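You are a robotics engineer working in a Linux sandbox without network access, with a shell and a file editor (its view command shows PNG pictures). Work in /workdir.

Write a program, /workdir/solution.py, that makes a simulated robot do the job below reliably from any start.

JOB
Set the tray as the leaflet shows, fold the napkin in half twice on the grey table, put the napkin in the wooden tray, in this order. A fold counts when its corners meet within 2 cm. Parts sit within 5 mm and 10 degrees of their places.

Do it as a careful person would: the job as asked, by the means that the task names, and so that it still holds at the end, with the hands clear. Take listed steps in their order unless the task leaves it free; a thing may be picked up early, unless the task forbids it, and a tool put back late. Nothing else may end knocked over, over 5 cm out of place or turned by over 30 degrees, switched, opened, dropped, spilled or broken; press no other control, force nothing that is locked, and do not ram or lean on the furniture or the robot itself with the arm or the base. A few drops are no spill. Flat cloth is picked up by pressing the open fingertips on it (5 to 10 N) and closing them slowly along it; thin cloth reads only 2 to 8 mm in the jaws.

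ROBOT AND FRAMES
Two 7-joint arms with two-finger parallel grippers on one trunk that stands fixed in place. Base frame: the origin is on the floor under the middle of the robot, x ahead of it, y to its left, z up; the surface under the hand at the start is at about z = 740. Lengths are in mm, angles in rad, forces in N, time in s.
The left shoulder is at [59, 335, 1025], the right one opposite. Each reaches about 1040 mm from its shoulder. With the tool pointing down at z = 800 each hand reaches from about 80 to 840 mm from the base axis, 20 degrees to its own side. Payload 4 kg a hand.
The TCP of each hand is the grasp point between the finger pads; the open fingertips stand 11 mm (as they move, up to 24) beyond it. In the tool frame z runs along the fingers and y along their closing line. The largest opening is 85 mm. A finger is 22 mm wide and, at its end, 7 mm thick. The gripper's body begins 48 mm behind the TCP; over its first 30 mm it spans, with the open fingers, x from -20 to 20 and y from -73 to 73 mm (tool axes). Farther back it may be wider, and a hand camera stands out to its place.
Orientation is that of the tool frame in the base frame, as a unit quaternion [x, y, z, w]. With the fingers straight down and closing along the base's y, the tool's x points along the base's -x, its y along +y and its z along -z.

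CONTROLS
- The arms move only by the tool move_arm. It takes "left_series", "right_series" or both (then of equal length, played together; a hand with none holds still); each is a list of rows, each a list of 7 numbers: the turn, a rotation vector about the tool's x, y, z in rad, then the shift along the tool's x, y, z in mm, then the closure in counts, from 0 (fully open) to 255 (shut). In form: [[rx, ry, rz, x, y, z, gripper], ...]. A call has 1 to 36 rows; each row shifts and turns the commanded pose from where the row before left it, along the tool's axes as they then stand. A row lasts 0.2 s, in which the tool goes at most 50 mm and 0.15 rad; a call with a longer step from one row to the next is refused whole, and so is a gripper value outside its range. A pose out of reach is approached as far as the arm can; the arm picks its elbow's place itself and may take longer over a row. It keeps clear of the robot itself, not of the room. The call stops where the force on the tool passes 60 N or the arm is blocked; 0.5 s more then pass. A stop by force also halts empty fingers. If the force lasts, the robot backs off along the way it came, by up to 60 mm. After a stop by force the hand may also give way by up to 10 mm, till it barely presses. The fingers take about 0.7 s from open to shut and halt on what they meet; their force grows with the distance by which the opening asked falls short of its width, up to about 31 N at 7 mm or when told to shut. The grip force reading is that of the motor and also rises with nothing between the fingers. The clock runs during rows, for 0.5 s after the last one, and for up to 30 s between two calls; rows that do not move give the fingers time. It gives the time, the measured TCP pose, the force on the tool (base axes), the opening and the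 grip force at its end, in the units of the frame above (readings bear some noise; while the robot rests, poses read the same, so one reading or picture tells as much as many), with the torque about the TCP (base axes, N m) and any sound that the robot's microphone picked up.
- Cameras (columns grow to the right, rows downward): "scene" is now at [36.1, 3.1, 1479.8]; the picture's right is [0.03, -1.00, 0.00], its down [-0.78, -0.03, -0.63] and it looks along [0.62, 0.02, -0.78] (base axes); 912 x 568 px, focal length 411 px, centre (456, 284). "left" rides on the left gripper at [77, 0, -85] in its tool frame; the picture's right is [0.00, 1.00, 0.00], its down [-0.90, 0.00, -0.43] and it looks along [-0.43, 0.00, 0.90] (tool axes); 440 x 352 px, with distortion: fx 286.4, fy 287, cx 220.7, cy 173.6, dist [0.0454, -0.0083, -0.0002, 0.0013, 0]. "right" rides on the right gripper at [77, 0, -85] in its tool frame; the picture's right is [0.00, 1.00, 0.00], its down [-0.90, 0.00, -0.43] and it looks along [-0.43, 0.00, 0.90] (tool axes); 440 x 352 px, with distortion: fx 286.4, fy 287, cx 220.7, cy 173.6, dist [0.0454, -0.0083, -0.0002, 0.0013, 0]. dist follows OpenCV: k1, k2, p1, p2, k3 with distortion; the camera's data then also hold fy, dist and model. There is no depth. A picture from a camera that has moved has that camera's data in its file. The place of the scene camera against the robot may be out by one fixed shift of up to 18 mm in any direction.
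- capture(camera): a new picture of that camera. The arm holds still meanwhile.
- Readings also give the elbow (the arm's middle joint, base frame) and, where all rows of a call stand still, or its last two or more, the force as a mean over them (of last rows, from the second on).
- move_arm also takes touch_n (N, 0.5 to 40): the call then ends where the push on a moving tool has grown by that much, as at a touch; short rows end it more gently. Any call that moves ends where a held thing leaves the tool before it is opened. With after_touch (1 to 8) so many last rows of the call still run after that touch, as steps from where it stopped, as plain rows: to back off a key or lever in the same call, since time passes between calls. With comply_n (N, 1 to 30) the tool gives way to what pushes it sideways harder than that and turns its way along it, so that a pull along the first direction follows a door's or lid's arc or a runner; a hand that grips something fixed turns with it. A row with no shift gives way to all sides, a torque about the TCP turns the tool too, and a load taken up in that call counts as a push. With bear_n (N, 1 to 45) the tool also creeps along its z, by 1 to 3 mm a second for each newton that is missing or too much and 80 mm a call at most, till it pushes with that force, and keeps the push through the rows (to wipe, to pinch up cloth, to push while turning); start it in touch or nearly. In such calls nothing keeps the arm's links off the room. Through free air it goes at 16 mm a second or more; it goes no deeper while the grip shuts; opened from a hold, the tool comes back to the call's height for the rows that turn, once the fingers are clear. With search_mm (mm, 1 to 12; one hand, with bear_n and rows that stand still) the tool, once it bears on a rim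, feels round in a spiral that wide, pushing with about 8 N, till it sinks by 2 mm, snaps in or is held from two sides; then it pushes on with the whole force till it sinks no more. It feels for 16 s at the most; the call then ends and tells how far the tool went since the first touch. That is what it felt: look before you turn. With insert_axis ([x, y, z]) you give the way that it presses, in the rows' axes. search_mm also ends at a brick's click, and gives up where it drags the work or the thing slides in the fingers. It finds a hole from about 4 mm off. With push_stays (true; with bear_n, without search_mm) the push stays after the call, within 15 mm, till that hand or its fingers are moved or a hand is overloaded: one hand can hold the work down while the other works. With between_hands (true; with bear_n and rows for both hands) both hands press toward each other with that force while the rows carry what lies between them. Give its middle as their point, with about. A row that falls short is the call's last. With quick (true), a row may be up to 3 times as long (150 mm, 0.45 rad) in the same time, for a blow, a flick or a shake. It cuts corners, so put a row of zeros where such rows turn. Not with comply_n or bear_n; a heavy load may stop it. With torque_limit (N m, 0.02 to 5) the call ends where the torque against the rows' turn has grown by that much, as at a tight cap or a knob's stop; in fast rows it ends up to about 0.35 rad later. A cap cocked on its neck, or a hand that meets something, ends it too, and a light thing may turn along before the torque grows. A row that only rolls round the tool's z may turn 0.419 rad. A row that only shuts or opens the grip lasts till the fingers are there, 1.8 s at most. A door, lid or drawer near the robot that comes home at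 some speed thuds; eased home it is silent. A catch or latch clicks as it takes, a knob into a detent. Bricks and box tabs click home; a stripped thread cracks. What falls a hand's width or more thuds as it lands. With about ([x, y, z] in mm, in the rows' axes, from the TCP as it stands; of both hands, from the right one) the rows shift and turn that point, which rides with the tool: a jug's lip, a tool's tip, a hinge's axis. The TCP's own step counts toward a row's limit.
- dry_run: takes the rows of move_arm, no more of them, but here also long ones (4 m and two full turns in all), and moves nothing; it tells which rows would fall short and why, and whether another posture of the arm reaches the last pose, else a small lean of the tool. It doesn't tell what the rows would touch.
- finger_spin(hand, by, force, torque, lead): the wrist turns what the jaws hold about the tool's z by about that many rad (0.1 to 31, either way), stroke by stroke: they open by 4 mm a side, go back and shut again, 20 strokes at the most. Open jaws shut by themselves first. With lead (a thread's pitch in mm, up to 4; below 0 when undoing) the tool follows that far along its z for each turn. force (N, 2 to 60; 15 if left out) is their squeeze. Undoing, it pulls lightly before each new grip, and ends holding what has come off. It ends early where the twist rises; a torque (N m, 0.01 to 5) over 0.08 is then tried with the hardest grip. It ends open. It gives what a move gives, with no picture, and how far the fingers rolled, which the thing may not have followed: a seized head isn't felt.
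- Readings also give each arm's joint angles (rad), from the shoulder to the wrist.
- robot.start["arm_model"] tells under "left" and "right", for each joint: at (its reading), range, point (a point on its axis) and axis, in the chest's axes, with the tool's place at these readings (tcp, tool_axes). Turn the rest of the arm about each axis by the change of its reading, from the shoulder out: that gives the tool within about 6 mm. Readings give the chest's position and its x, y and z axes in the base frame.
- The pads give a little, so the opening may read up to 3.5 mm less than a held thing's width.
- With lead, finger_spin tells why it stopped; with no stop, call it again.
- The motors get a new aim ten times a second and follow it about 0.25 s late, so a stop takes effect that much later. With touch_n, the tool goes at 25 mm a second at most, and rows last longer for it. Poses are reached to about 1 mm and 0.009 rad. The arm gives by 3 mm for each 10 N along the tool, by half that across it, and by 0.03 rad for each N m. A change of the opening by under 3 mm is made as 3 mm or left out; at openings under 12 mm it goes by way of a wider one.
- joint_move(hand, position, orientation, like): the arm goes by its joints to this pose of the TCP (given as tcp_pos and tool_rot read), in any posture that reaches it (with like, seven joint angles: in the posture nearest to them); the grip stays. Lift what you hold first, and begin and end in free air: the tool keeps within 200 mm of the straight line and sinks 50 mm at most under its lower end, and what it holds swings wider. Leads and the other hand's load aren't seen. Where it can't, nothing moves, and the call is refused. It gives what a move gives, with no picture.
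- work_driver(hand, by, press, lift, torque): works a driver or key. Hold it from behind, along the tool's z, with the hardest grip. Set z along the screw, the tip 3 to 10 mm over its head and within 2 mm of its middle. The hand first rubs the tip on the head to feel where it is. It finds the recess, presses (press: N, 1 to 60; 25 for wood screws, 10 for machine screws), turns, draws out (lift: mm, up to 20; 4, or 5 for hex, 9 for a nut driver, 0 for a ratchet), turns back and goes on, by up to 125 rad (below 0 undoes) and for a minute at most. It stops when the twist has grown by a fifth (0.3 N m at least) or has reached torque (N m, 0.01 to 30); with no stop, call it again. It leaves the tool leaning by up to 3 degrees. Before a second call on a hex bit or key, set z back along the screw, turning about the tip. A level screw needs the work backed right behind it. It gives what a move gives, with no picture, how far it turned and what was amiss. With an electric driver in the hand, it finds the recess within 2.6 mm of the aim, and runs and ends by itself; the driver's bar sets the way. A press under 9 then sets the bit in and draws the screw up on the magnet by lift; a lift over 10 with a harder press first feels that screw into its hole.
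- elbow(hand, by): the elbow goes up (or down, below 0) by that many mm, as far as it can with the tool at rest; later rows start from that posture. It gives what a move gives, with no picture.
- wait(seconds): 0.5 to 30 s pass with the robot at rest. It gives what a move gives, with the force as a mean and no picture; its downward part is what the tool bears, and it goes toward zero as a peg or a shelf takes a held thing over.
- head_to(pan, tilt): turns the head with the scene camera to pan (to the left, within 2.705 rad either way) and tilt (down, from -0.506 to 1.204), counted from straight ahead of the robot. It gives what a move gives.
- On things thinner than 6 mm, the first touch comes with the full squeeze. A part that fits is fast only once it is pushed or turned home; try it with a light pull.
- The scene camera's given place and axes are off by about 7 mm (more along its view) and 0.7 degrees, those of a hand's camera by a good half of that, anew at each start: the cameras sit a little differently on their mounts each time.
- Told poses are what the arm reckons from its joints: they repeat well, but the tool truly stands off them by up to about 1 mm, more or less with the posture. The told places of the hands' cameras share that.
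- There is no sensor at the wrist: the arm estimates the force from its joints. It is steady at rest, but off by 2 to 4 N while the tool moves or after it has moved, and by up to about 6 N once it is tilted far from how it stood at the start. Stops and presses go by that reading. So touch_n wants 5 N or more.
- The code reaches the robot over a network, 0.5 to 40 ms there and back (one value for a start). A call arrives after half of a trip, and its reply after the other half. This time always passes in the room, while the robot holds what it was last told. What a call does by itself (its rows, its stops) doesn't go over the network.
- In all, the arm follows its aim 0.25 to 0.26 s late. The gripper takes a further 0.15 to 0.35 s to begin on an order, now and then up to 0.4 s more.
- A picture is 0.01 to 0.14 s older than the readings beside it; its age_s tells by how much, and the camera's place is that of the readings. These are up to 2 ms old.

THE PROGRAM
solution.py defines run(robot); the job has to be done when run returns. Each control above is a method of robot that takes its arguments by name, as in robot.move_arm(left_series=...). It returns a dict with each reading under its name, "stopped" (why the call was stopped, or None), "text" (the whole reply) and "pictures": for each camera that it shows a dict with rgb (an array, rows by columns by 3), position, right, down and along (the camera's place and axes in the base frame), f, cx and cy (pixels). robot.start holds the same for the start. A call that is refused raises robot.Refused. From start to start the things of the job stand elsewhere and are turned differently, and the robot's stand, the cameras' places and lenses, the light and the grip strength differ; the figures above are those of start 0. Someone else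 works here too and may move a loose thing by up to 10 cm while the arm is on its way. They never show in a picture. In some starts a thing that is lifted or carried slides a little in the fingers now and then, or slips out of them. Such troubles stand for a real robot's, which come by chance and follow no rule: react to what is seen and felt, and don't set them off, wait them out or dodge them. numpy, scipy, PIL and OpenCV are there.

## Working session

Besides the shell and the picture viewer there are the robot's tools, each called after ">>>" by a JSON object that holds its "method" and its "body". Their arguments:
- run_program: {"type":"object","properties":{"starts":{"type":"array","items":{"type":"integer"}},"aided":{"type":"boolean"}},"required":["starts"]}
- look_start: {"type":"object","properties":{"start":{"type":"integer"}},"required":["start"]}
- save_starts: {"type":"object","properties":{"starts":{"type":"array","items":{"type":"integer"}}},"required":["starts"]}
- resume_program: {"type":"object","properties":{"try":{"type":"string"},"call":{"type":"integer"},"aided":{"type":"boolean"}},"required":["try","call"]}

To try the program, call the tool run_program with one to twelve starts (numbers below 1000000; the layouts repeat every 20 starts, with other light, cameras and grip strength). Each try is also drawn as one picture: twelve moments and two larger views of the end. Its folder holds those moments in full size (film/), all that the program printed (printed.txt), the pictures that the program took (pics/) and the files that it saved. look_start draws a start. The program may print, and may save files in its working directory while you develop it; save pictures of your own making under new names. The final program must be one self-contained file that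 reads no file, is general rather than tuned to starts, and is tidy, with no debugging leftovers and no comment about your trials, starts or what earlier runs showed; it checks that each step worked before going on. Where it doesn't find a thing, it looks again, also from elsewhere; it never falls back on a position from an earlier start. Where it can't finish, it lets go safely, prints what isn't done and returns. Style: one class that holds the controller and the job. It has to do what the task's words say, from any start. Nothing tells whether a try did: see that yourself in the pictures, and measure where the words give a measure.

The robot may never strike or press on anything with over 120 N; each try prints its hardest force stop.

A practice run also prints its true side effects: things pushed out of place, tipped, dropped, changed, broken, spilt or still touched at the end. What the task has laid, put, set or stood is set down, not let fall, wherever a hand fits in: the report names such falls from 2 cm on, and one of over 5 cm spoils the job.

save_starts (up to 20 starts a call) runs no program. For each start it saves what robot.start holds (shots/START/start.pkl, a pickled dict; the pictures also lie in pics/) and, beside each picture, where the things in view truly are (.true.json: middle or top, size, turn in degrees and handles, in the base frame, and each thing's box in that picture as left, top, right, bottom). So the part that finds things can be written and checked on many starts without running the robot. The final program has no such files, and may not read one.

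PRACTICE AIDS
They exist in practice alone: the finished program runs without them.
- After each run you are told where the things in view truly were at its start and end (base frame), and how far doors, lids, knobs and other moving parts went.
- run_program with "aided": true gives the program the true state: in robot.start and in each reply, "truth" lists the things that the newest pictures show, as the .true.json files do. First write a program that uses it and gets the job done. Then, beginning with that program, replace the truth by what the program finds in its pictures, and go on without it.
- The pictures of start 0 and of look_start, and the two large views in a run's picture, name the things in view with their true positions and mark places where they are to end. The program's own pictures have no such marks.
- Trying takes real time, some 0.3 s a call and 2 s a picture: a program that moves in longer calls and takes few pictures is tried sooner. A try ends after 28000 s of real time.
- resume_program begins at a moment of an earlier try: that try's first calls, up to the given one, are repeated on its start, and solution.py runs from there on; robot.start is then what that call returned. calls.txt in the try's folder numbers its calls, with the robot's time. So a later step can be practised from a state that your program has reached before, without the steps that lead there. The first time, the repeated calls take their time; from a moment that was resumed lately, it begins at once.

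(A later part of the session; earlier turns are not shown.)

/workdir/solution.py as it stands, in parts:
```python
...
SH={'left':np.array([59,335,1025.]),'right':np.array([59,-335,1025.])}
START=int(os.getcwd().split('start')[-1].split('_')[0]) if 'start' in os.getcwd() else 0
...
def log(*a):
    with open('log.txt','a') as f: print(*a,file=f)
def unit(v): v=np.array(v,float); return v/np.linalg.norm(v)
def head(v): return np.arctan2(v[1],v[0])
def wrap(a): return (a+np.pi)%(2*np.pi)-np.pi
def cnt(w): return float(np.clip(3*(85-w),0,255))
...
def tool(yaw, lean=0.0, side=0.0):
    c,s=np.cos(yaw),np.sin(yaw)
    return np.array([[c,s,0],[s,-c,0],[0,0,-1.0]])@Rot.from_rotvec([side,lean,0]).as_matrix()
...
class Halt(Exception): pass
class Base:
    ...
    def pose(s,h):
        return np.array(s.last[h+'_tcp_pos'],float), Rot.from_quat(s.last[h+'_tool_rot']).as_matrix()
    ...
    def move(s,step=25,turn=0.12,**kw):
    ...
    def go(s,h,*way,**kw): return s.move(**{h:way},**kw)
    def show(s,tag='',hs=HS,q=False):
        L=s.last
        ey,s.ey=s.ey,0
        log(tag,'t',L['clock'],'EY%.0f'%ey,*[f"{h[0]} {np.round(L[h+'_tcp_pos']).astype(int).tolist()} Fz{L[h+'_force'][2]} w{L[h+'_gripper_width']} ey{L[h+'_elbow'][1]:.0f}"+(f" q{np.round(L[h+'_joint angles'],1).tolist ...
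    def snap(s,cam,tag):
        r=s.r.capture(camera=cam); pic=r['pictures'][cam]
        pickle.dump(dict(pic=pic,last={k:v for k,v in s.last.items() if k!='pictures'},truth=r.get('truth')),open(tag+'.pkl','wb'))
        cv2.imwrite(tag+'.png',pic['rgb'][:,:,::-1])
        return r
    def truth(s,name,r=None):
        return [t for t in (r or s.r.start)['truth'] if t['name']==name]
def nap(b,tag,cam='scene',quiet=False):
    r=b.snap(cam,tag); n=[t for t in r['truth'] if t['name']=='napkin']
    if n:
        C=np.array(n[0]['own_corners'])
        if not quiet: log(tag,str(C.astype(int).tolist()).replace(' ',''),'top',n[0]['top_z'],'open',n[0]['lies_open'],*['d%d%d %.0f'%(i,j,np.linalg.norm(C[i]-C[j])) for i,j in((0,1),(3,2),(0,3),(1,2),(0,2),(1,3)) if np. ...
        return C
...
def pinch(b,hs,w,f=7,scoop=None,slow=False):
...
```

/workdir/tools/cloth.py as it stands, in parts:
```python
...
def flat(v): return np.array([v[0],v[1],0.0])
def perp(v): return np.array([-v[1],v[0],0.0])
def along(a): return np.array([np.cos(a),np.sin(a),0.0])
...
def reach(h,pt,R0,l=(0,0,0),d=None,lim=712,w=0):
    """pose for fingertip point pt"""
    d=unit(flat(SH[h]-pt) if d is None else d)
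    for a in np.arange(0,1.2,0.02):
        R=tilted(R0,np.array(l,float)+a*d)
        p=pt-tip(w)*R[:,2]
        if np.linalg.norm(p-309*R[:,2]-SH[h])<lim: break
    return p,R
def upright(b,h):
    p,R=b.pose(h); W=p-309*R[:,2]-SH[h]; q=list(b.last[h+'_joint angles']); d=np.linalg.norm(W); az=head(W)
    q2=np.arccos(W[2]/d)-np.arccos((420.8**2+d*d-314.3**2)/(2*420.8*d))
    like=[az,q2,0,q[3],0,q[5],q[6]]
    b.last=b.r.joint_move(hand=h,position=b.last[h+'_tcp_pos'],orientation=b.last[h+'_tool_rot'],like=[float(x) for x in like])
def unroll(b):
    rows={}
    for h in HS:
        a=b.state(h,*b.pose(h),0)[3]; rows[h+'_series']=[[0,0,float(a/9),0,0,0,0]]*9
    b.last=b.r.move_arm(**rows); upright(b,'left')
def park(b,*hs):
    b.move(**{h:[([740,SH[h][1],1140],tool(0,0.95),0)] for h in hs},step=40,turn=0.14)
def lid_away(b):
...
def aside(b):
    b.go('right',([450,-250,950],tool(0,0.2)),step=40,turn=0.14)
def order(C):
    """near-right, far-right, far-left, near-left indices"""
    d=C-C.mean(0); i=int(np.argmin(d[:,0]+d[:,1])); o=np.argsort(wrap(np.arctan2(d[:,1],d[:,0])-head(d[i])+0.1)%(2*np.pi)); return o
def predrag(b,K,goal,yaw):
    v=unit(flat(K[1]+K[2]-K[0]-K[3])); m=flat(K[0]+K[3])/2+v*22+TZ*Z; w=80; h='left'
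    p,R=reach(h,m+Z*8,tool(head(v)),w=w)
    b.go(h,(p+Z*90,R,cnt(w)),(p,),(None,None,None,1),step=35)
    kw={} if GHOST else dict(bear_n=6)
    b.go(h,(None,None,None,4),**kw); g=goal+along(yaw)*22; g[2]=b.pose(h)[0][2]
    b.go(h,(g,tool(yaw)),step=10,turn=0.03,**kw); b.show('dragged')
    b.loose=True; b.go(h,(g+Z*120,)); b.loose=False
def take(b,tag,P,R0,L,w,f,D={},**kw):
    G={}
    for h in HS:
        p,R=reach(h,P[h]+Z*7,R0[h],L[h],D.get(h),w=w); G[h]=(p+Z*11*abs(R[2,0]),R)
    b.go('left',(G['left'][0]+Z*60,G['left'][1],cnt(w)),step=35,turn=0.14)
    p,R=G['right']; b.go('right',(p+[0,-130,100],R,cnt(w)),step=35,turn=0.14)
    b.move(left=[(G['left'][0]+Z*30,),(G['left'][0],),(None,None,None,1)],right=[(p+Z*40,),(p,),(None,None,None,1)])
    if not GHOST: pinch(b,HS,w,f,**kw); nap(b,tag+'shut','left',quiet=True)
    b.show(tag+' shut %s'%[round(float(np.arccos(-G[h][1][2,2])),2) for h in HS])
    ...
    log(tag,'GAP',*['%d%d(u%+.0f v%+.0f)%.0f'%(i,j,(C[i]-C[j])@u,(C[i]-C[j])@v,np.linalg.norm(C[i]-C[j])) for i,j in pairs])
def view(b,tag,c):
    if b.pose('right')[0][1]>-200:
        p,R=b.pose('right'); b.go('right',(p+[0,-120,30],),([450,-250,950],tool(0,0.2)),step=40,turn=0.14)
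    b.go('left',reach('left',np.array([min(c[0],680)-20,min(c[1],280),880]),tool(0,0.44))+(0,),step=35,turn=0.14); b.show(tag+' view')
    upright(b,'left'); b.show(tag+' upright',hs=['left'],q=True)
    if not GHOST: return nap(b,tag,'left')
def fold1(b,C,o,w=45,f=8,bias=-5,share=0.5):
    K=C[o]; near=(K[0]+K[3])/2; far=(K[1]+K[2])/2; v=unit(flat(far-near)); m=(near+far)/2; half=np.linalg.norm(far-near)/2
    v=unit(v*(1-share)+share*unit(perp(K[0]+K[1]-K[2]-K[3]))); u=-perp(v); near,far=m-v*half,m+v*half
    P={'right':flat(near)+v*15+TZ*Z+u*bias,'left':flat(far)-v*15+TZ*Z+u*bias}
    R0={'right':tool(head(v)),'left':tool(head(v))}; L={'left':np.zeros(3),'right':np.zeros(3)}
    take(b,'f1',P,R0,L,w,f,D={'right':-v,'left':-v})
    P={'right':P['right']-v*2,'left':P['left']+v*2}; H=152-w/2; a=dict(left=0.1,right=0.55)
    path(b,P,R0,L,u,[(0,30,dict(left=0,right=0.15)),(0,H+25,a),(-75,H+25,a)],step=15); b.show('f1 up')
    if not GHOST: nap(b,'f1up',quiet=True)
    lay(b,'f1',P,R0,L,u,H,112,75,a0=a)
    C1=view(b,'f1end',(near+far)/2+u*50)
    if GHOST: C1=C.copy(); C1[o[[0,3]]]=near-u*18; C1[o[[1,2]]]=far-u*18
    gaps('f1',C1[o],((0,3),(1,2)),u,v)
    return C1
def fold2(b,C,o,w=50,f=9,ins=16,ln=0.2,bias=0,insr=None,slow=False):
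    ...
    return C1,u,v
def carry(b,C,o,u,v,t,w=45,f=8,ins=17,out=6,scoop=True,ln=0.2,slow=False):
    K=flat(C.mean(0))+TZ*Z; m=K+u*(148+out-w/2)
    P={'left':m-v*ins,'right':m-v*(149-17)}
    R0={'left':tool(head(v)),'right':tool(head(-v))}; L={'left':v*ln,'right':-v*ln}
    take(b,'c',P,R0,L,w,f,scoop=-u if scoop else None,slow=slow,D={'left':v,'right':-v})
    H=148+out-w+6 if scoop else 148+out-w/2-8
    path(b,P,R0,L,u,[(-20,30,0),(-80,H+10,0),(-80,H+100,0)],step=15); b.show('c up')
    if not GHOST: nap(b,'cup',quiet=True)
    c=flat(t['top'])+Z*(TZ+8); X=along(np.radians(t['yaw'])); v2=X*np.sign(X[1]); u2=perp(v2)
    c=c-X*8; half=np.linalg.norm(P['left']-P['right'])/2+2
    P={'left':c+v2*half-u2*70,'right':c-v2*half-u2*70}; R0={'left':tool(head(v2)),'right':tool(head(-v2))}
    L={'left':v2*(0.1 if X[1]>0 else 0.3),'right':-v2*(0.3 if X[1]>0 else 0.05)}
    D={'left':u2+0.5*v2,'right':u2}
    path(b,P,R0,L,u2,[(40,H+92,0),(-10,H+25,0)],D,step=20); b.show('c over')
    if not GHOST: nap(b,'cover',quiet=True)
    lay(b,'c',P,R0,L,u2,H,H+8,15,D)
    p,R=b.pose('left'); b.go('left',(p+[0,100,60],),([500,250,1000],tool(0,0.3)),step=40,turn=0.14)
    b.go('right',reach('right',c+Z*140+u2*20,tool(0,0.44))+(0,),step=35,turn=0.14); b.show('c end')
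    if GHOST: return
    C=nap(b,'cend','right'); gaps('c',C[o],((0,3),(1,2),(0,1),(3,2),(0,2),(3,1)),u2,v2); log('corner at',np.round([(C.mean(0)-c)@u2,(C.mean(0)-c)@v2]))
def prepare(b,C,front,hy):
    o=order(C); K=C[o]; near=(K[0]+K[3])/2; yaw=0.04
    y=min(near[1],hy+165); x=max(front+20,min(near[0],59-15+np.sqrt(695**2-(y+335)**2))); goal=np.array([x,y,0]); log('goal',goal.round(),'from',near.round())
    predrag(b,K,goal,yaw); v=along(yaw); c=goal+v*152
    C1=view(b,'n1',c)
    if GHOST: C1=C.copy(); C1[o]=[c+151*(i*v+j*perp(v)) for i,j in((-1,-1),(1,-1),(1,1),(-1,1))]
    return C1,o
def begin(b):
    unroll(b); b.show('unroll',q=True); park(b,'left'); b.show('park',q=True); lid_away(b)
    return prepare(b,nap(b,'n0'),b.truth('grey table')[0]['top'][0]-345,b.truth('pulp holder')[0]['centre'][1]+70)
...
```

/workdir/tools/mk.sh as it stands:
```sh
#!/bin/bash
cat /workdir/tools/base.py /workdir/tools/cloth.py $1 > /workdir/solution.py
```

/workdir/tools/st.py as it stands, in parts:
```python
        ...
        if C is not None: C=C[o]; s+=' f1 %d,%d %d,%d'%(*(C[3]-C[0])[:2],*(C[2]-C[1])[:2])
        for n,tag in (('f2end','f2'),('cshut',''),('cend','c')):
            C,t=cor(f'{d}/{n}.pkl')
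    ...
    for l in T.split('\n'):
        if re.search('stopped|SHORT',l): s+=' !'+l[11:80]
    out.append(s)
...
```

View /workdir/view/a.png

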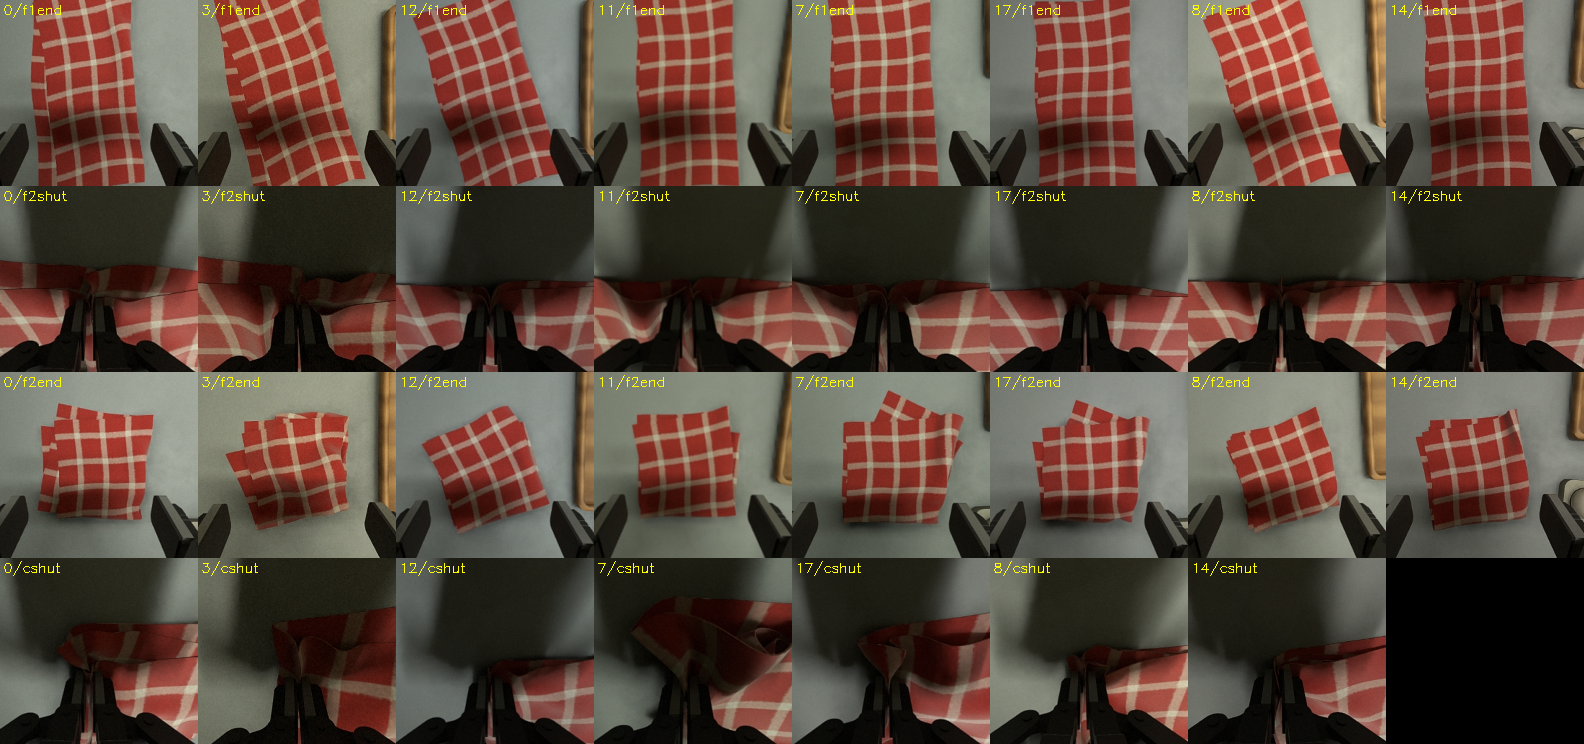

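```bash
cd /workdir; python3 - <<'E'
s=open('tools/cloth.py').read()
a=s.index('def upright'); e=s.index('def unroll')
s=s[:a]+'''def posture(h,p,R):
    W=p-309*R[:,2]-SH[h]; d=min(np.linalg.norm(W),733); az=head(W); sg=1 if h=='right' else -1
    q2=np.arctan2(np.hypot(*W[:2]),W[2])-np.arccos((420.8**2+d*d-314.3**2)/(2*420.8*d)); q4=np.arccos((d*d-420.8**2-314.3**2)/(2*420.8*314.3))
    a,q6,g=(Rot.from_euler('ZY',[az,q2+q4]).inv()*Rot.from_matrix(R)).as_euler('ZYZ')
    if abs(a)>2.2: a,q6,g=wrap(a+np.pi),-q6,g+np.pi
    return [float(x) for x in (sg*az,q2,0,q4,-sg*a,q6,sg*wrap(np.pi-g))]
def swing(b,h,p,R,g=None):
    p=np.array(p,float); like=posture(h,p,R)
    b.last=b.r.joint_move(hand=h,position=p.tolist(),orientation=Rot.from_matrix(R).as_quat().tolist(),like=like)
    if b.last['stopped']: log('  stopped: swing',b.last['stopped']); raise Halt()
    d=np.array(b.last[h+'_joint angles'])-like
    if abs(d).max()>0.25: log('  like',h,np.round(like,1),np.round(d,1))
    if g is not None and abs(g-b.grip[h])>5: b.go(h,(None,None,g,1))
'''+s[s.index('def park'):]
s=s.replace("b.move(**{h:[([740,SH[h][1],1140],tool(0,0.95),0)] for h in hs},step=40,turn=0.14)","for h in hs: swing(b,h,[740,SH[h][1],1140],tool(0,0.95))")
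s=s.replace("unroll(b); b.show('unroll',q=True); park(b,'left'); b.show('park',q=True)","park(b,'left'); aside(b); b.show('park',q=True)")
s=s.replace("b.go('right',([450,-250,950],tool(0,0.2)),step=40,turn=0.14)\ndef order","swing(b,'right',[450,-250,950],tool(0,0.2))\ndef order")
a=s.index('def predrag'); e=s.index('def take')
s=s[:a]+'''def predrag(b,K,goal,yaw):
    c=flat(K.mean(0)); a0=head(K[1]+K[2]-K[0]-K[3]); best=None; w=50; h='left'
    for r in [(-125,y) for y in range(-110,70,10)]+[(x,-125) for x in range(-110,30,10)]:
        at=lambda c,a:c+r[0]*along(a)+r[1]*perp(along(a)); d=at(goal,yaw)-at(c,a0); a=a0
        for i in range(10): a+=np.cross(at(0,a),d/10)[2]/(116**2+r[0]**2+r[1]**2)
        cost=abs(a-yaw)-0.1*unit(at(0,a0))@unit(d)
        if best is None or cost<best[0]: best=cost,r,at(c,a0),d,a
    _,r,m,d,a=best; m=m+TZ*Z; log('drag',r,d.round(),np.degrees([a0,a]).round())
    p,R=reach(h,m+Z*8,tool(a0),w=w)
    swing(b,h,p+Z*110,R,cnt(w)); b.go(h,(p,),(None,None,None,1),step=35)
    b.go(h,(None,None,None,4),bear_n=6); g=b.pose(h)[0]+d
    b.go(h,(g,Rot.from_rotvec(Z*(a-a0)).as_matrix()@R),step=10,turn=0.03,bear_n=6); b.show('dragged')
    b.go(h,(g+Z*110,))
'''+s[e:]
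s=s.replace("predrag(b,K,goal,yaw); v=along(yaw); c=goal+v*152","v=along(yaw); c=goal+v*152; predrag(b,K,c,yaw)")
s=s.replace("b.go('left',(G['left'][0]+Z*60,G['left'][1],cnt(w)),step=35,turn=0.14)\n    p,R=G['right']; b.go('right',(p+[0,-130,100],R,cnt(w)),step=35,turn=0.14)\n    b.move(left=[(G['left'][0]+Z*30,)","swing(b,'left',G['left'][0]+Z*100,G['left'][1])\n    p,R=G['right']; swing(b,'right',p+[0,-130,120],R)\n    b.move(left=[(G['left'][0]+Z*30,None,cnt(w))").replace("right=[(p+Z*40,),(p,)","right=[(p+Z*40,None,cnt(w)),(p,)")
a=s.index('def view'); e=s.index('def fold1')
s=s[:a]+'''def view(b,tag,c):
    if b.pose('right')[0][1]>-200:
        p,R=b.pose('right'); b.go('right',(p+[0,-120,40],),step=40); aside(b)
    swing(b,'left',*reach('left',np.array([min(c[0],680)-20,min(c[1],280),880]),tool(0,0.44)),0); b.show(tag+' view')
    return nap(b,tag,'left')
'''+s[e:]
s=s.replace("bias=-5,share=0.5","bias=0,share=0").replace("; nap(b,tag+'shut','left',quiet=True)","")
s=s.replace("""    p,R=b.pose('left'); b.go('left',(p+[0,100,60],),([500,250,1000],tool(0,0.3)),step=40,turn=0.14)
    b.go('right',reach('right',c+Z*140+u2*20,tool(0,0.44))+(0,),step=35,turn=0.14); b.show('c end')
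""","""    p,R=b.pose('left'); b.go('left',(p+[0,100,60],),step=40); swing(b,'left',[500,250,1000],tool(0,0.3))
    swing(b,'right',*reach('right',c+Z*140+u2*20,tool(0,0.44)),0); b.show('c end')
""")
s=s.replace("K=flat(C.mean(0))+TZ*Z; m=K+u*(148+out-w/2)","K=flat(C.mean(0))+TZ*Z; m=K+u*(148+out-w/2) if not far else K-u*(out+4-w/2)").replace("ln=0.2,slow=False):\n    K=flat","far=False,ln=0.2,slow=False):\n    K=flat").replace("scoop=-u if scoop else None","scoop=(u if far else -u) if scoop else None")
s=s.replace("[(-20,30,0),(-80,H+10,0),(-80,H+100,0)]","[(-20,30,0),(-80,H+10,0),(-80,H+100,0)] if not far else [(20,30,0),(60,H+10,0),(60,H+100,0)]")
s+='''
def carry1(b,C,o,u,v,t,mid,w=45,f=8,out=6):
    h='right'; K=flat(C.mean(0))+TZ*Z; d=u if mid else unit(u-v); Ln=148 if mid else 205
    m=K+d*(Ln+out-w/2)-(v*74 if mid else 0); R0=tool(head(perp(d)*np.sign(perp(d)[0]+0.01*(-perp(d)[1])))) if not mid else tool(head(-v))
    park(b,'left'); ax=flat(R0[:,0]); p,R=reach(h,m+Z*7,R0,d=ax*np.sign(ax@(SH[h]-m)),w=w)
    swing(b,h,p+Z*100,R); b.go(h,(p+Z*30,None,cnt(w)),(p,),(None,None,None,1)); pinch(b,[h],w,f); b.show('c shut')
    H=Ln+out-w/2-8; pt=lambda P,R0,d,s,z,a:reach(h,P+d*s+Z*z,R0,d*a)
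    b.go(h,pt(m,R0,d,-20,30,0),pt(m,R0,d,-Ln*0.6,H+10,0),pt(m,R0,d,-Ln*0.6,H+90,0),step=15); b.snap('scene','cup')
    c=flat(t['top'])+Z*(TZ+8); X=along(np.radians(t['yaw'])); v2=X*np.sign(X[1]); u2=perp(v2); d2=u2 if mid else unit(u2-v2)
    R2=Rot.from_rotvec(Z*wrap(head(d2)-head(d))).as_matrix()@R0; P=c-d2*(Ln/2-4)
    b.go(h,pt(P,R2,d2,40,H+85,0),pt(P,R2,d2,-10,H+25,0),step=20); b.snap('scene','cover')
    b.go(h,*[pt(P,R2,d2,*x) for x in [(5,H,0),(55,H-35,0),(H-12,22,0.25),(H+8,8,0.25)]],step=12)
    b.go(h,(None,None,cnt(30),1)); b.go(h,pt(P,R2,d2,H+28,50,0.25),pt(P,R2,d2,H+28,110,0.25),step=20)
    swing(b,h,*reach(h,c+Z*140+u2*20,tool(0,0.44)),0); nap(b,'cend',h)
def jog(b,C,u,v,tag,depth=20):
    h='left'; K=flat(C.mean(0))+TZ*Z; d=unit(u-v); m=K+d*depth; p,R=reach(h,m+Z*7,tool(head(d)),w=85)
    swing(b,h,p+Z*100,R,0); b.go(h,(p,),(None,None,None,1)); b.go(h,(None,None,None,5),bear_n=5)
    b.go(h,*[(None,None,cnt(x),1) for x in np.arange(80,2*(depth+11)-12,-4)],bear_n=5); b.snap(h,tag+'in')
    b.go(h,(b.pose(h)[0]+Z*100,)); return view(b,tag,K+d*100)
'''
open('tools/cloth.py','w').write(s)
s=open('tools/st.py').read()
s=s.replace("('cshut','')","('jog','j')").replace("'stopped|SHORT'","'stopped|like'")
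open('tools/st.py','w').write(s)
E
cat > exp/e9.py <<'E'
F=[dict(),dict(slow=True),dict(ins=12),dict(w=44,f=12,ins=14,ln=0.14)]
S=[0,1,3,4,6,7,8,11,12,13,14,17]
def main(b):
    k=S.index(START%20); p2=F[k%4]; cv=k//3; log('PAR',p2,'C',cv)
    C,o=begin(b)
    C=fold1(b,C,o)
    C,u,v=fold2(b,C,o,**p2); t=b.truth('wooden tray')[0]
    if cv<2: carry1(b,C,o,u,v,t,cv==1)
    elif cv==2: carry(b,C,o,u,v,t,out=8,scoop=False,far=True)
    else: C=jog(b,C,u,v,'jog'); carry(b,C,o,u,v,t,ins=16)
E
bash tools/mk.sh exp/e9.py; python3 -c "
import os; os.chdir('/tmp')
exec(open('/workdir/solution.py').read())
import pickle; s=pickle.load(open('/workdir/shots/0/start.pkl','rb'))
print(np.round(posture('left',np.array([544,280,902.]),tool(0,0.44)),2), np.round(posture('right',np.array([740,-335,1140.]),tool(0,0.95)),2), np.round(posture('left',np.array([740,335,1140.]),tool(0.5,0.2)),2))"
```

```text
[ 0.15  0.37  0.    2.06  0.23  0.29 -0.36] [ 0.    0.32  0.    1.59 -0.    0.28  0.  ] [ 0.05  0.92  0.    0.15  0.11  1.9  -0.5 ]
```

>>> {"method": "run_program", "body": {"starts": [0,1,3,4,6,7,8,11,12,13,14,17], "aided": true}}

```text
start 0: the program ran to its end; ended at 180 s after 61 calls; force stops 0; side effects: none; picture: runs/017_start0/film.png
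truly, at the start (base frame, mm): breakfast tray middle [717.0, -252.0, 751.0], turned 100.0 degrees; egg cup middle [463.0, -140.0, 758.0], turned 90.0 degrees; boiled egg middle [499.0, 12.0, 772.0], turned 90.0 degrees; egg cup middle [531.0, -153.0, 758.0], turned 90.0 degrees; boiled egg middle [499.0, -62.0, 772.0], turned 90.0 degrees; egg spoon middle [493.0, -227.0, 748.0], turned -84.0 degrees; egg spoon middle [472.0, -289.0, 748.0], turned 102.0 degrees; salt pot middle [469.0, -373.0, 768.0], turned -24.0 degrees; pepper pot middle [415.0, -359.0, 768.0], turned 13.0 degrees; mustard pot middle [536.0, -370.0, 757.0], turned -4.0 degrees; mustard lid middle [480.0, 159.0, 754.0], turned 70.0 degrees; napkin middle [710.0, 268.0, 740.0], its own corners [[528.0, 395.0, 741.0], [582.0, 97.0, 741.0], [882.0, 146.0, 741.0], [827.0, 444.0, 741.0]], 100% lying open; grey table top [747.0, 34.0, 740.0], turned 90.0 degrees; wooden tray top [731.0, -330.0, 748.0], turned 100.0 degrees; pulp holder middle [499.0, -25.0, 749.0], turned 90.0 degrees
truly, at the end (base frame, mm): breakfast tray middle [717.0, -252.0, 751.0], turned 100.0 degrees; boiled egg middle [499.0, 12.0, 772.0], turned 90.0 degrees; napkin middle [708.0, -343.0, 754.0], its own corners [[732.0, -263.0, 749.0], [763.0, -259.0, 749.0], [798.0, -278.0, 750.0], [762.0, -252.0, 749.0]], 28% lying open; grey table top [747.0, 34.0, 740.0], turned 90.0 degrees; wooden tray top [731.0, -330.0, 748.0], turned 100.0 degrees; breakfast leaflet middle [976.0, -166.0, 873.0], turned -90.0 degrees; pulp holder middle [499.0, -25.0, 749.0], turned 90.0 degrees; orange t-shirt middle [669.0, -749.0, 742.0], its own corners (two of the hem, then the upper outer ends) [[437.0, -916.0, 742.0], [437.0, -583.0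, 742.0], [783.0, -497.0, 743.0], [783.0, -1002.0, 743.0]], the middle of its top edge [871.0, -749.0, 742.0], 100% lying open

start 1: the program ran to its end; ended at 182 s after 63 calls; force stops 0; side effects: none; picture: runs/017_start1/film.png
truly, at the start (base frame, mm): breakfast tray middle [617.0, -150.0, 751.0], turned -84.0 degrees; egg cup middle [313.0, -157.0, 758.0], turned -179.0 degrees; boiled egg middle [379.0, 13.0, 772.0], turned 82.0 degrees; egg cup middle [415.0, -150.0, 758.0], turned -52.0 degrees; boiled egg middle [375.0, 215.0, 768.0], turned -179.0 degrees; egg spoon middle [311.0, -405.0, 748.0], turned 0.0 degrees; egg spoon middle [369.0, -254.0, 748.0], turned 91.0 degrees; salt pot middle [442.0, -372.0, 768.0], turned -102.0 degrees; pepper pot middle [362.0, -354.0, 768.0], turned 79.0 degrees; mustard pot middle [426.0, -319.0, 757.0], turned 95.0 degrees; mustard lid middle [357.0, 143.0, 754.0], turned -23.0 degrees; napkin middle [594.0, 258.0, 740.0], its own corners [[428.0, 405.0, 741.0], [447.0, 103.0, 741.0], [750.0, 117.0, 741.0], [731.0, 419.0, 741.0]], 100% lying open; grey table top [647.0, 34.0, 740.0], turned 90.0 degrees; wooden tray top [608.0, -70.0, 748.0], turned -84.0 degrees; pulp holder middle [374.0, -24.0, 749.0], turned 82.0 degrees; breakfast leaflet middle [876.0, -166.0, 873.0], turned -90.0 degrees
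truly, at the end (base frame, mm): breakfast tray middle [617.0, -150.0, 751.0], turned -84.0 degrees; boiled egg middle [629.0, -207.0, 780.0], turned 121.0 degrees; napkin middle [537.0, 144.0, 748.0], its own corners [[563.0, 218.0, 740.0], [611.0, 202.0, 741.0], [614.0, 214.0, 741.0], [608.0, 215.0, 741.0]], 26% lying open; grey table top [647.0, 34.0, 740.0], turned 90.0 degrees; wooden tray top [608.0, -70.0, 748.0], turned -84.0 degrees; pulp holder middle [374.0, -24.0, 749.0], turned 82.0 degrees; breakfast leaflet middle [876.0, -166.0, 873.0], turned -90.0 degrees

start 3: the program ran to its end; ended at 184 s after 63 calls; force stops 0; side effects: none; picture: runs/017_start3/film.png
truly, at the start (base frame, mm): breakfast tray middle [603.0, -129.0, 751.0], turned -91.0 degrees; egg cup middle [537.0, -404.0, 758.0], turned 169.0 degrees; boiled egg middle [355.0, 156.0, 768.0], turned 179.0 degrees; egg cup middle [406.0, -152.0, 758.0], turned 102.0 degrees; boiled egg middle [369.0, -68.0, 772.0], turned 92.0 degrees; egg spoon middle [354.0, -217.0, 748.0], turned 82.0 degrees; egg spoon middle [395.0, -264.0, 748.0], turned -88.0 degrees; salt pot middle [369.0, -375.0, 768.0], turned -112.0 degrees; pepper pot middle [370.0, -316.0, 768.0], turned -131.0 degrees; mustard pot middle [435.0, -346.0, 757.0], turned -53.0 degrees; mustard lid middle [302.0, 87.0, 754.0], turned -159.0 degrees; napkin middle [601.0, 273.0, 740.0], its own corners [[424.0, 407.0, 741.0], [466.0, 108.0, 741.0], [768.0, 144.0, 741.0], [726.0, 444.0, 741.0]], 100% lying open; grey table top [647.0, 34.0, 740.0], turned 90.0 degrees; wooden tray top [604.0, -49.0, 748.0], turned -91.0 degrees; pulp holder middle [368.0, -31.0, 749.0], turned 92.0 degrees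; breakfast leaflet middle [853.0, -160.0, 873.0], turned -87.0 degrees
truly, at the end (base frame, mm): breakfast tray middle [601.0, -143.0, 751.0], turned -90.0 degrees; boiled egg middle [609.0, -201.0, 780.0], turned 123.0 degrees; napkin middle [585.0, -58.0, 753.0], its own corners [[619.0, 39.0, 757.0], [641.0, 26.0, 750.0], [677.0, -2.0, 749.0], [652.0, 14.0, 749.0]], 31% lying open; grey table top [647.0, 34.0, 740.0], turned 90.0 degrees; wooden tray top [602.0, -63.0, 748.0], turned -90.0 degrees; breakfast leaflet middle [853.0, -160.0, 873.0], turned -87.0 degrees

start 4: the program ran to its end; ended at 179 s after 61 calls; force stops 0; side effects: none; picture: runs/017_start4/film.png
truly, at the start (base frame, mm): breakfast tray middle [572.0, -165.0, 751.0], turned -84.0 degrees; egg cup middle [310.0, -127.0, 758.0], turned 23.0 degrees; boiled egg middle [369.0, 46.0, 772.0], turned 89.0 degrees; egg cup middle [399.0, -145.0, 758.0], turned 91.0 degrees; boiled egg middle [289.0, 62.0, 768.0], turned -154.0 degrees; egg spoon middle [369.0, -223.0, 748.0], turned -90.0 degrees; egg spoon middle [355.0, -280.0, 748.0], turned -89.0 degrees; salt pot middle [351.0, -337.0, 768.0], turned 45.0 degrees; pepper pot middle [273.0, -414.0, 768.0], turned 68.0 degrees; mustard pot middle [371.0, -397.0, 757.0], turned 17.0 degrees; mustard lid middle [305.0, 192.0, 754.0], turned 4.0 degrees; napkin middle [570.0, 256.0, 740.0], its own corners [[405.0, 405.0, 741.0], [421.0, 103.0, 741.0], [725.0, 113.0, 741.0], [709.0, 415.0, 741.0]], 100% lying open; grey table top [597.0, 34.0, 740.0], turned 90.0 degrees; wooden tray top [564.0, -86.0, 748.0], turned -84.0 degrees; pulp holder middle [368.0, 9.0, 749.0], turned 89.0 degrees; breakfast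 leaflet middle [828.0, -180.0, 873.0], turned -91.0 degrees
truly, at the end (base frame, mm): breakfast tray middle [572.0, -165.0, 751.0], turned -84.0 degrees; egg cup middle [399.0, -145.0, 758.0], turned 91.0 degrees; egg spoon middle [369.0, -223.0, 748.0], turned -90.0 degrees; mustard lid middle [585.0, -298.0, 772.0], turned -63.0 degrees; napkin middle [559.0, -77.0, 758.0], its own corners [[585.0, -7.0, 750.0], [593.0, -105.0, 748.0], [600.0, -74.0, 749.0], [614.0, 21.0, 749.0]], 26% lying open; grey table top [597.0, 34.0, 740.0], turned 90.0 degrees; wooden tray top [564.0, -86.0, 748.0], turned -84.0 degrees; pulp holder middle [368.0, 9.0, 749.0], turned 89.0 degrees; breakfast leaflet middle [828.0, -180.0, 873.0], turned -91.0 degrees

start 6: the program ran to its end; ended at 120 s after 41 calls; force stops 0; side effects: bt napkin is still touched; picture: runs/017_start6/film.png
truly, at the start (base frame, mm): breakfast tray middle [580.0, -93.0, 751.0], turned 93.0 degrees; egg cup middle [398.0, -15.0, 758.0], turned 114.0 degrees; boiled egg middle [313.0, 108.0, 772.0], turned 85.0 degrees; egg cup middle [374.0, -98.0, 758.0], turned 99.0 degrees; boiled egg middle [306.0, 34.0, 772.0], turned 85.0 degrees; egg spoon middle [320.0, -165.0, 748.0], turned -84.0 degrees; egg spoon middle [323.0, -381.0, 748.0], turned 171.0 degrees; salt pot middle [334.0, -277.0, 768.0], turned -170.0 degrees; pepper pot middle [419.0, -211.0, 768.0], turned -90.0 degrees; mustard pot middle [393.0, -312.0, 757.0], turned 60.0 degrees; mustard lid middle [308.0, 180.0, 754.0], turned -77.0 degrees; napkin middle [512.0, 347.0, 740.0], its own corners [[354.0, 503.0, 741.0], [357.0, 200.0, 741.0], [661.0, 197.0, 741.0], [658.0, 500.0, 741.0]], 100%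 lying open; grey table top [597.0, 84.0, 740.0], turned 90.0 degrees; wooden tray top [584.0, -173.0, 748.0], turned 93.0 degrees; breakfast leaflet middle [827.0, -98.0, 873.0], turned -92.0 degrees; pulp holder middle [310.0, 71.0, 749.0], turned 85.0 degrees
truly, at the end (base frame, mm): breakfast tray middle [580.0, -93.0, 751.0], turned 93.0 degrees; boiled egg middle [313.0, 108.0, 772.0], turned 85.0 degrees; napkin middle [441.0, 268.0, 743.0], its own corners [[503.0, 342.0, 741.0], [518.0, 324.0, 741.0], [516.0, 348.0, 741.0], [500.0, 356.0, 741.0]], 27% lying open; grey table top [597.0, 84.0, 740.0], turned 90.0 degrees; pulp holder middle [310.0, 71.0, 749.0], turned 85.0 degrees

start 7: the program ran to its end; ended at 183 s after 61 calls; force stops 0; side effects: none; picture: runs/017_start7/film.png
truly, at the start (base frame, mm): breakfast tray middle [738.0, -137.0, 751.0], turned -88.0 degrees; egg cup middle [564.0, -81.0, 758.0], turned 61.0 degrees; boiled egg middle [480.0, 39.0, 772.0], turned 93.0 degrees; egg cup middle [471.0, -121.0, 758.0], turned 69.0 degrees; boiled egg middle [484.0, -35.0, 772.0], turned 93.0 degrees; egg spoon middle [493.0, -193.0, 748.0], turned -94.0 degrees; egg spoon middle [516.0, -247.0, 748.0], turned -89.0 degrees; salt pot middle [565.0, -369.0, 768.0], turned -133.0 degrees; pepper pot middle [497.0, -316.0, 768.0], turned 82.0 degrees; mustard pot middle [500.0, -376.0, 757.0], turned -2.0 degrees; mustard lid middle [459.0, 127.0, 754.0], turned -15.0 degrees; napkin middle [716.0, 256.0, 740.0], its own corners [[586.0, 436.0, 741.0], [538.0, 137.0, 741.0], [838.0, 84.0, 741.0], [885.0, 382.0, 741.0]], 100% lying open; grey table top [747.0, 34.0, 740.0], turned 90.0 degrees; wooden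 tray top [736.0, -57.0, 748.0], turned -88.0 degrees; pulp holder middle [482.0, 2.0, 749.0], turned 93.0 degrees
truly, at the end (base frame, mm): breakfast tray middle [738.0, -137.0, 751.0], turned -88.0 degrees; egg cup middle [564.0, -81.0, 758.0], turned 61.0 degrees; boiled egg middle [480.0, 39.0, 772.0], turned 93.0 degrees; napkin middle [719.0, -53.0, 751.0], its own corners [[778.0, 27.0, 749.0], [786.0, 17.0, 749.0], [788.0, 30.0, 749.0], [781.0, 28.0, 751.0]], 28% lying open; grey table top [747.0, 34.0, 740.0], turned 90.0 degrees; wooden tray top [736.0, -57.0, 748.0], turned -88.0 degrees; pulp holder middle [482.0, 2.0, 749.0], turned 93.0 degrees; breakfast leaflet middle [974.0, -165.0, 873.0], turned -91.0 degrees

start 8: the program ran to its end; ended at 180 s after 63 calls; force stops 0; side effects: none; picture: runs/017_start8/film.png
truly, at the start (base frame, mm): breakfast tray middle [635.0, -83.0, 751.0], turned -87.0 degrees; egg cup middle [359.0, -103.0, 758.0], turned 90.0 degrees; boiled egg middle [372.0, 47.0, 772.0], turned 110.0 degrees; egg cup middle [437.0, -108.0, 758.0], turned 85.0 degrees; boiled egg middle [397.0, -23.0, 772.0], turned 110.0 degrees; egg spoon middle [410.0, -165.0, 748.0], turned -93.0 degrees; egg spoon middle [346.0, -247.0, 748.0], turned 22.0 degrees; salt pot middle [433.0, -264.0, 768.0], turned 97.0 degrees; pepper pot middle [520.0, -342.0, 768.0], turned -120.0 degrees; mustard pot middle [360.0, -338.0, 757.0], turned -166.0 degrees; mustard lid middle [342.0, 256.0, 754.0], turned -36.0 degrees; napkin middle [562.0, 340.0, 740.0], its own corners [[389.0, 479.0, 741.0], [422.0, 179.0, 741.0], [725.0, 207.0, 741.0], [691.0, 507.0, 741.0]], 100% lying open; grey table top [647.0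, 84.0, 740.0], turned 90.0 degrees; wooden tray top [630.0, -3.0, 748.0], turned -87.0 degrees; pulp holder middle [385.0, 12.0, 749.0], turned 110.0 degrees; breakfast leaflet middle [876.0, -116.0, 873.0], turned -90.0 degrees
truly, at the end (base frame, mm): breakfast tray middle [636.0, -94.0, 751.0], turned -86.0 degrees; napkin middle [635.0, 1.0, 759.0], its own corners [[637.0, 132.0, 741.0], [670.0, 117.0, 759.0], [687.0, -34.0, 787.0], [547.0, 78.0, 751.0]], 34% lying open; grey table top [647.0, 84.0, 740.0], turned 90.0 degrees; wooden tray top [630.0, -15.0, 748.0], turned -86.0 degrees; pulp holder middle [385.0, 12.0, 749.0], turned 110.0 degrees; breakfast leaflet middle [876.0, -116.0, 873.0], turned -90.0 degrees

start 11: the program ran to its end; ended at 183 s after 63 calls; force stops 0; side effects: none; picture: runs/017_start11/film.png
truly, at the start (base frame, mm): breakfast tray middle [612.0, -140.0, 751.0], turned -97.0 degrees; egg cup middle [347.0, -126.0, 758.0], turned 89.0 degrees; boiled egg middle [404.0, 36.0, 772.0], turned 81.0 degrees; egg cup middle [426.0, -120.0, 758.0], turned 74.0 degrees; boiled egg middle [392.0, -37.0, 772.0], turned 81.0 degrees; egg spoon middle [368.0, -216.0, 748.0], turned -96.0 degrees; egg spoon middle [399.0, -262.0, 748.0], turned -92.0 degrees; salt pot middle [415.0, -378.0, 768.0], turned -39.0 degrees; pepper pot middle [329.0, -402.0, 768.0], turned 175.0 degrees; mustard pot middle [341.0, -324.0, 757.0], turned -32.0 degrees; mustard lid middle [350.0, 147.0, 754.0], turned -135.0 degrees; napkin middle [577.0, 242.0, 740.0], its own corners [[417.0, 396.0, 741.0], [424.0, 94.0, 741.0], [727.0, 94.0, 741.0], [721.0, 397.0, 741.0]], 100% lying open; grey table top [647.0,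 34.0, 740.0], turned 90.0 degrees; wooden tray top [621.0, -60.0, 748.0], turned -97.0 degrees; pulp holder middle [398.0, 0.0, 749.0], turned 81.0 degrees; breakfast leaflet middle [870.0, -178.0, 873.0], turned -90.0 degrees
truly, at the end (base frame, mm): breakfast tray middle [612.0, -140.0, 751.0], turned -97.0 degrees; napkin middle [603.0, -54.0, 761.0], its own corners [[658.0, 22.0, 754.0], [626.0, -83.0, 775.0], [642.0, -51.0, 764.0], [596.0, 34.0, 769.0]], 25% lying open; grey table top [647.0, 34.0, 740.0], turned 90.0 degrees; wooden tray top [621.0, -60.0, 748.0], turned -97.0 degrees; pulp holder middle [398.0, 0.0, 749.0], turned 81.0 degrees; breakfast leaflet middle [870.0, -178.0, 873.0], turned -90.0 degrees

start 12: the program ran to its end; ended at 194 s after 65 calls; force stops 0; side effects: none; picture: runs/017_start12/film.png
truly, at the start (base frame, mm): breakfast tray middle [616.0, -148.0, 751.0], turned -91.0 degrees; egg cup middle [341.0, -107.0, 758.0], turned 84.0 degrees; boiled egg middle [366.0, 189.0, 768.0], turned 38.0 degrees; egg cup middle [444.0, -159.0, 758.0], turned 91.0 degrees; boiled egg middle [440.0, -83.0, 772.0], turned 96.0 degrees; egg spoon middle [404.0, -214.0, 748.0], turned -88.0 degrees; egg spoon middle [410.0, -295.0, 748.0], turned -116.0 degrees; salt pot middle [348.0, -380.0, 768.0], turned -77.0 degrees; pepper pot middle [404.0, -379.0, 768.0], turned -15.0 degrees; mustard pot middle [536.0, -391.0, 757.0], turned 106.0 degrees; mustard lid middle [374.0, 94.0, 754.0], turned 9.0 degrees; napkin middle [592.0, 283.0, 740.0], its own corners [[413.0, 415.0, 741.0], [460.0, 116.0, 741.0], [761.0, 157.0, 741.0], [714.0, 456.0, 741.0]], 100% lying open; grey table top [647.0, 34.0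, 740.0], turned 90.0 degrees; wooden tray top [618.0, -68.0, 748.0], turned -91.0 degrees; pulp holder middle [436.0, -46.0, 749.0], turned 96.0 degrees; breakfast leaflet middle [883.0, -157.0, 873.0], turned -90.0 degrees
truly, at the end (base frame, mm): breakfast tray middle [616.0, -157.0, 751.0], turned -91.0 degrees; boiled egg middle [610.0, -231.0, 776.0], turned -1.0 degrees; egg cup middle [444.0, -159.0, 758.0], turned 91.0 degrees; napkin middle [617.0, -62.0, 761.0], its own corners [[560.0, 26.0, 765.0], [634.0, 24.0, 765.0], [648.0, -73.0, 791.0], [536.0, 15.0, 763.0]], 27% lying open; grey table top [647.0, 34.0, 740.0], turned 90.0 degrees; wooden tray top [617.0, -77.0, 748.0], turned -91.0 degrees; pulp holder middle [436.0, -46.0, 749.0], turned 96.0 degrees; breakfast leaflet middle [883.0, -157.0, 873.0], turned -90.0 degrees

start 13: the program ran to its end; ended at 174 s after 61 calls; force stops 0; side effects: bt napkin is still touched; picture: runs/017_start13/film.png
truly, at the start (base frame, mm): breakfast tray middle [659.0, -137.0, 751.0], turned -92.0 degrees; egg cup middle [403.0, -153.0, 758.0], turned 93.0 degrees; boiled egg middle [409.0, 40.0, 772.0], turned 85.0 degrees; egg cup middle [490.0, -140.0, 758.0], turned 89.0 degrees; boiled egg middle [403.0, -33.0, 772.0], turned 85.0 degrees; egg spoon middle [460.0, -214.0, 748.0], turned -100.0 degrees; egg spoon middle [458.0, -293.0, 748.0], turned -97.0 degrees; salt pot middle [453.0, -369.0, 768.0], turned -73.0 degrees; pepper pot middle [386.0, -405.0, 768.0], turned -19.0 degrees; mustard pot middle [603.0, -385.0, 757.0], turned -42.0 degrees; mustard lid middle [401.0, 203.0, 754.0], turned -108.0 degrees; napkin middle [605.0, 246.0, 740.0], its own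 corners [[455.0, 410.0, 741.0], [442.0, 108.0, 741.0], [745.0, 89.0, 741.0], [758.0, 391.0, 741.0]], 100% lying open; grey table top [697.0, 34.0, 740.0], turned 90.0 degrees; wooden tray top [661.0, -57.0, 748.0], turned -92.0 degrees; pulp holder middle [406.0, 3.0, 749.0], turned 85.0 degrees
truly, at the end (base frame, mm): breakfast tray middle [659.0, -137.0, 751.0], turned -92.0 degrees; napkin middle [556.0, 187.0, 744.0], its own corners [[623.0, 261.0, 741.0], [632.0, 245.0, 741.0], [630.0, 257.0, 743.0], [622.0, 265.0, 741.0]], 24% lying open; grey table top [697.0, 34.0, 740.0], turned 90.0 degrees; pulp holder middle [406.0, 3.0, 749.0], turned 85.0 degrees

start 14: the program ran to its end; ended at 216 s after 73 calls; force stops 0; side effects: none; picture: runs/017_start14/film.png
truly, at the start (base frame, mm): breakfast tray middle [710.0, -151.0, 751.0], turned -94.0 degrees; egg cup middle [421.0, -44.0, 758.0], turned 157.0 degrees; boiled egg middle [521.0, 31.0, 772.0], turned 84.0 degrees; egg cup middle [506.0, -146.0, 758.0], turned 106.0 degrees; boiled egg middle [513.0, -42.0, 772.0], turned 84.0 degrees; egg spoon middle [471.0, -210.0, 748.0], turned -97.0 degrees; egg spoon middle [495.0, -265.0, 748.0], turned -88.0 degrees; salt pot middle [434.0, -386.0, 768.0], turned 130.0 degrees; pepper pot middle [460.0, -316.0, 768.0], turned 122.0 degrees; mustard pot middle [519.0, -330.0, 757.0], turned 90.0 degrees; mustard lid middle [477.0, 215.0, 754.0], turned -40.0 degrees; napkin middle [686.0, 256.0, 740.0], its own corners [[531.0, 415.0, 741.0], [528.0, 112.0, 741.0], [832.0, 104.0, 741.0], [835.0, 406.0, 741.0]], 100% lying open; grey table top [747.0, 34.0, 740.0], turned 90.0 degrees; wooden tray top [716.0, -71.0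, 748.0], turned -94.0 degrees; pulp holder middle [517.0, -5.0, 749.0], turned 84.0 degrees
truly, at the end (base frame, mm): breakfast tray middle [710.0, -151.0, 751.0], turned -94.0 degrees; boiled egg middle [521.0, 31.0, 772.0], turned 84.0 degrees; boiled egg middle [513.0, -42.0, 772.0], turned 84.0 degrees; napkin middle [712.0, -34.0, 756.0], its own corners [[775.0, 26.0, 770.0], [800.0, -2.0, 748.0], [801.0, -3.0, 749.0], [761.0, 36.0, 778.0]], 26% lying open; grey table top [747.0, 34.0, 740.0], turned 90.0 degrees; wooden tray top [716.0, -71.0, 748.0], turned -94.0 degrees; pulp holder middle [517.0, -5.0, 749.0], turned 84.0 degrees; breakfast leaflet middle [975.0, -146.0, 873.0], turned -89.0 degrees

start 17: the program ran to its end; ended at 222 s after 72 calls; force stops 0; side effects: none; picture: runs/017_start17/film.png
truly, at the start (base frame, mm): breakfast tray middle [722.0, -145.0, 751.0], turned -88.0 degrees; egg cup middle [541.0, -78.0, 758.0], turned 63.0 degrees; boiled egg middle [456.0, 61.0, 772.0], turned 94.0 degrees; egg cup middle [485.0, -376.0, 758.0], turned -67.0 degrees; boiled egg middle [460.0, -91.0, 768.0], turned -125.0 degrees; egg spoon middle [511.0, -180.0, 748.0], turned -95.0 degrees; egg spoon middle [528.0, -271.0, 748.0], turned -102.0 degrees; salt pot middle [555.0, -339.0, 768.0], turned 70.0 degrees; pepper pot middle [441.0, -313.0, 768.0], turned 86.0 degrees; mustard pot middle [671.0, -387.0, 757.0], turned 81.0 degrees; mustard lid middle [459.0, 150.0, 754.0], turned -66.0 degrees; napkin middle [691.0, 238.0, 740.0], its own corners [[545.0, 406.0, 741.0], [525.0, 104.0, 741.0], [828.0, 78.0, 741.0], [848.0, 379.0, 741.0]], 100% lying open; grey table top [747.0, 34.0, 740.0], turned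 90.0 degrees; wooden tray top [719.0, -65.0, 748.0], turned -88.0 degrees; pulp holder middle [458.0, 24.0, 749.0], turned 94.0 degrees
truly, at the end (base frame, mm): breakfast tray middle [722.0, -145.0, 751.0], turned -88.0 degrees; egg cup middle [541.0, -78.0, 758.0], turned 63.0 degrees; egg spoon middle [511.0, -180.0, 748.0], turned -95.0 degrees; napkin middle [725.0, -56.0, 751.0], its own corners [[796.0, 15.0, 749.0], [797.0, 6.0, 749.0], [800.0, 21.0, 749.0], [778.0, 32.0, 749.0]], 28% lying open; grey table top [747.0, 34.0, 740.0], turned 90.0 degrees; wooden tray top [719.0, -65.0, 748.0], turned -88.0 degrees; breakfast leaflet middle [968.0, -152.0, 873.0], turned -89.0 degrees
```

```bash
cd /workdir; python3 tools/st.py 17 | cut -c1-330
```

```text
{'ins':12}C0 s3 f1 -9,5 -6,4 |f2 3.6/7.2 1,25 -25,30 -9,15 M39 z20 |c 85.2/5.6 36,-28 11,-12 -22,13 M71 z29
{'ins':12}C2 s8 f1 -9,4 -5,5 |f2 2.5/3.2 2,7 -15,19 -8,12 M24 z23 |c 4.0/2.5 17,-151 -123,-39 -33,15 M182 z58
{'ins':12}C3 s14 f1 -10,4 -6,3 |f2 9.3/4.0 10,23 -40,73 -35,55 M83 z21 |j  9,22 -34,68 -30,49 M76 z21 |c 4.0/0.0 1,-1 -39,38 -25,28 M62 z42
{'slow':True}C0 s1 f1 -11,6 -6,4 |f2 6.0/8.8 3,12 -3,14 -53,17 M56 z29 |c 85.2/0.0 3,12 -3,13 -48,16 M51 z25
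{'slow':True}C1 s7 f1 -6,4 -5,2 |f2 8.5/5.3 -1,22 -9,27 -10,13 M28 z31 |c 85.1/6.9 2,13 -5,11 -8,10 M13 z28
{'slow':True}C3 s13 f1 -9,6 -5,3 |f2 4.1/7.6 0,10 -10,21 -10,16 M23 z26 |j  -1,12 -6,19 -9,16 M19 z23 !stopped in row 10 (left hand): the held thing left the tool; the comm
{'w':44,'f':12,'ins':14,'ln':0.14}C1 s4 f1 -10,4 -5,5 |f2 4.7/4.3 90,7 31,95 32,85 M105 z30 |c 85.0/7.2 7,31 21,126 -8,98 M127 z58
{'w':44,'f':12,'ins':14,'ln':0.14}C2 s11 f1 -9,5 -4,4 |f2 2.5/6.0 48,33 41,77 19,95 M96 z33 |c 1.5/4.8 16,32 -30,117 32,105 M120 z51
{'w':44,'f':12,'ins':14,'ln':0.14}C3 s17 f1 -12,1 -11,10 |f2 5.3/4.8 11,15 -6,27 -5,18 M27 z20 |j  7,19 -5,28 -5,17 M28 z17 |c 4.8/6.5 3,15 -19,26 -1,9 M32 z28
{}C0 s0 f1 -10,6 -7,6 |f2 4.4/8.5 2,14 -7,24 -11,8 M25 z21 |c 85.2/4.8 35,-19 -1,7 -31,-4 M67 z38
{}C1 s6 f1 -10,4 -4,4 !stopped in row 2 (left hand): the arm was blocked; the commanded pose
{}C2 s12 f1 -9,6 -6,5 |f2 4.8/8.4 0,14 -15,21 -15,17 M25 z22 |c 4.3/4.3 14,-97 -98,-9 -74,2 M145 z68
```

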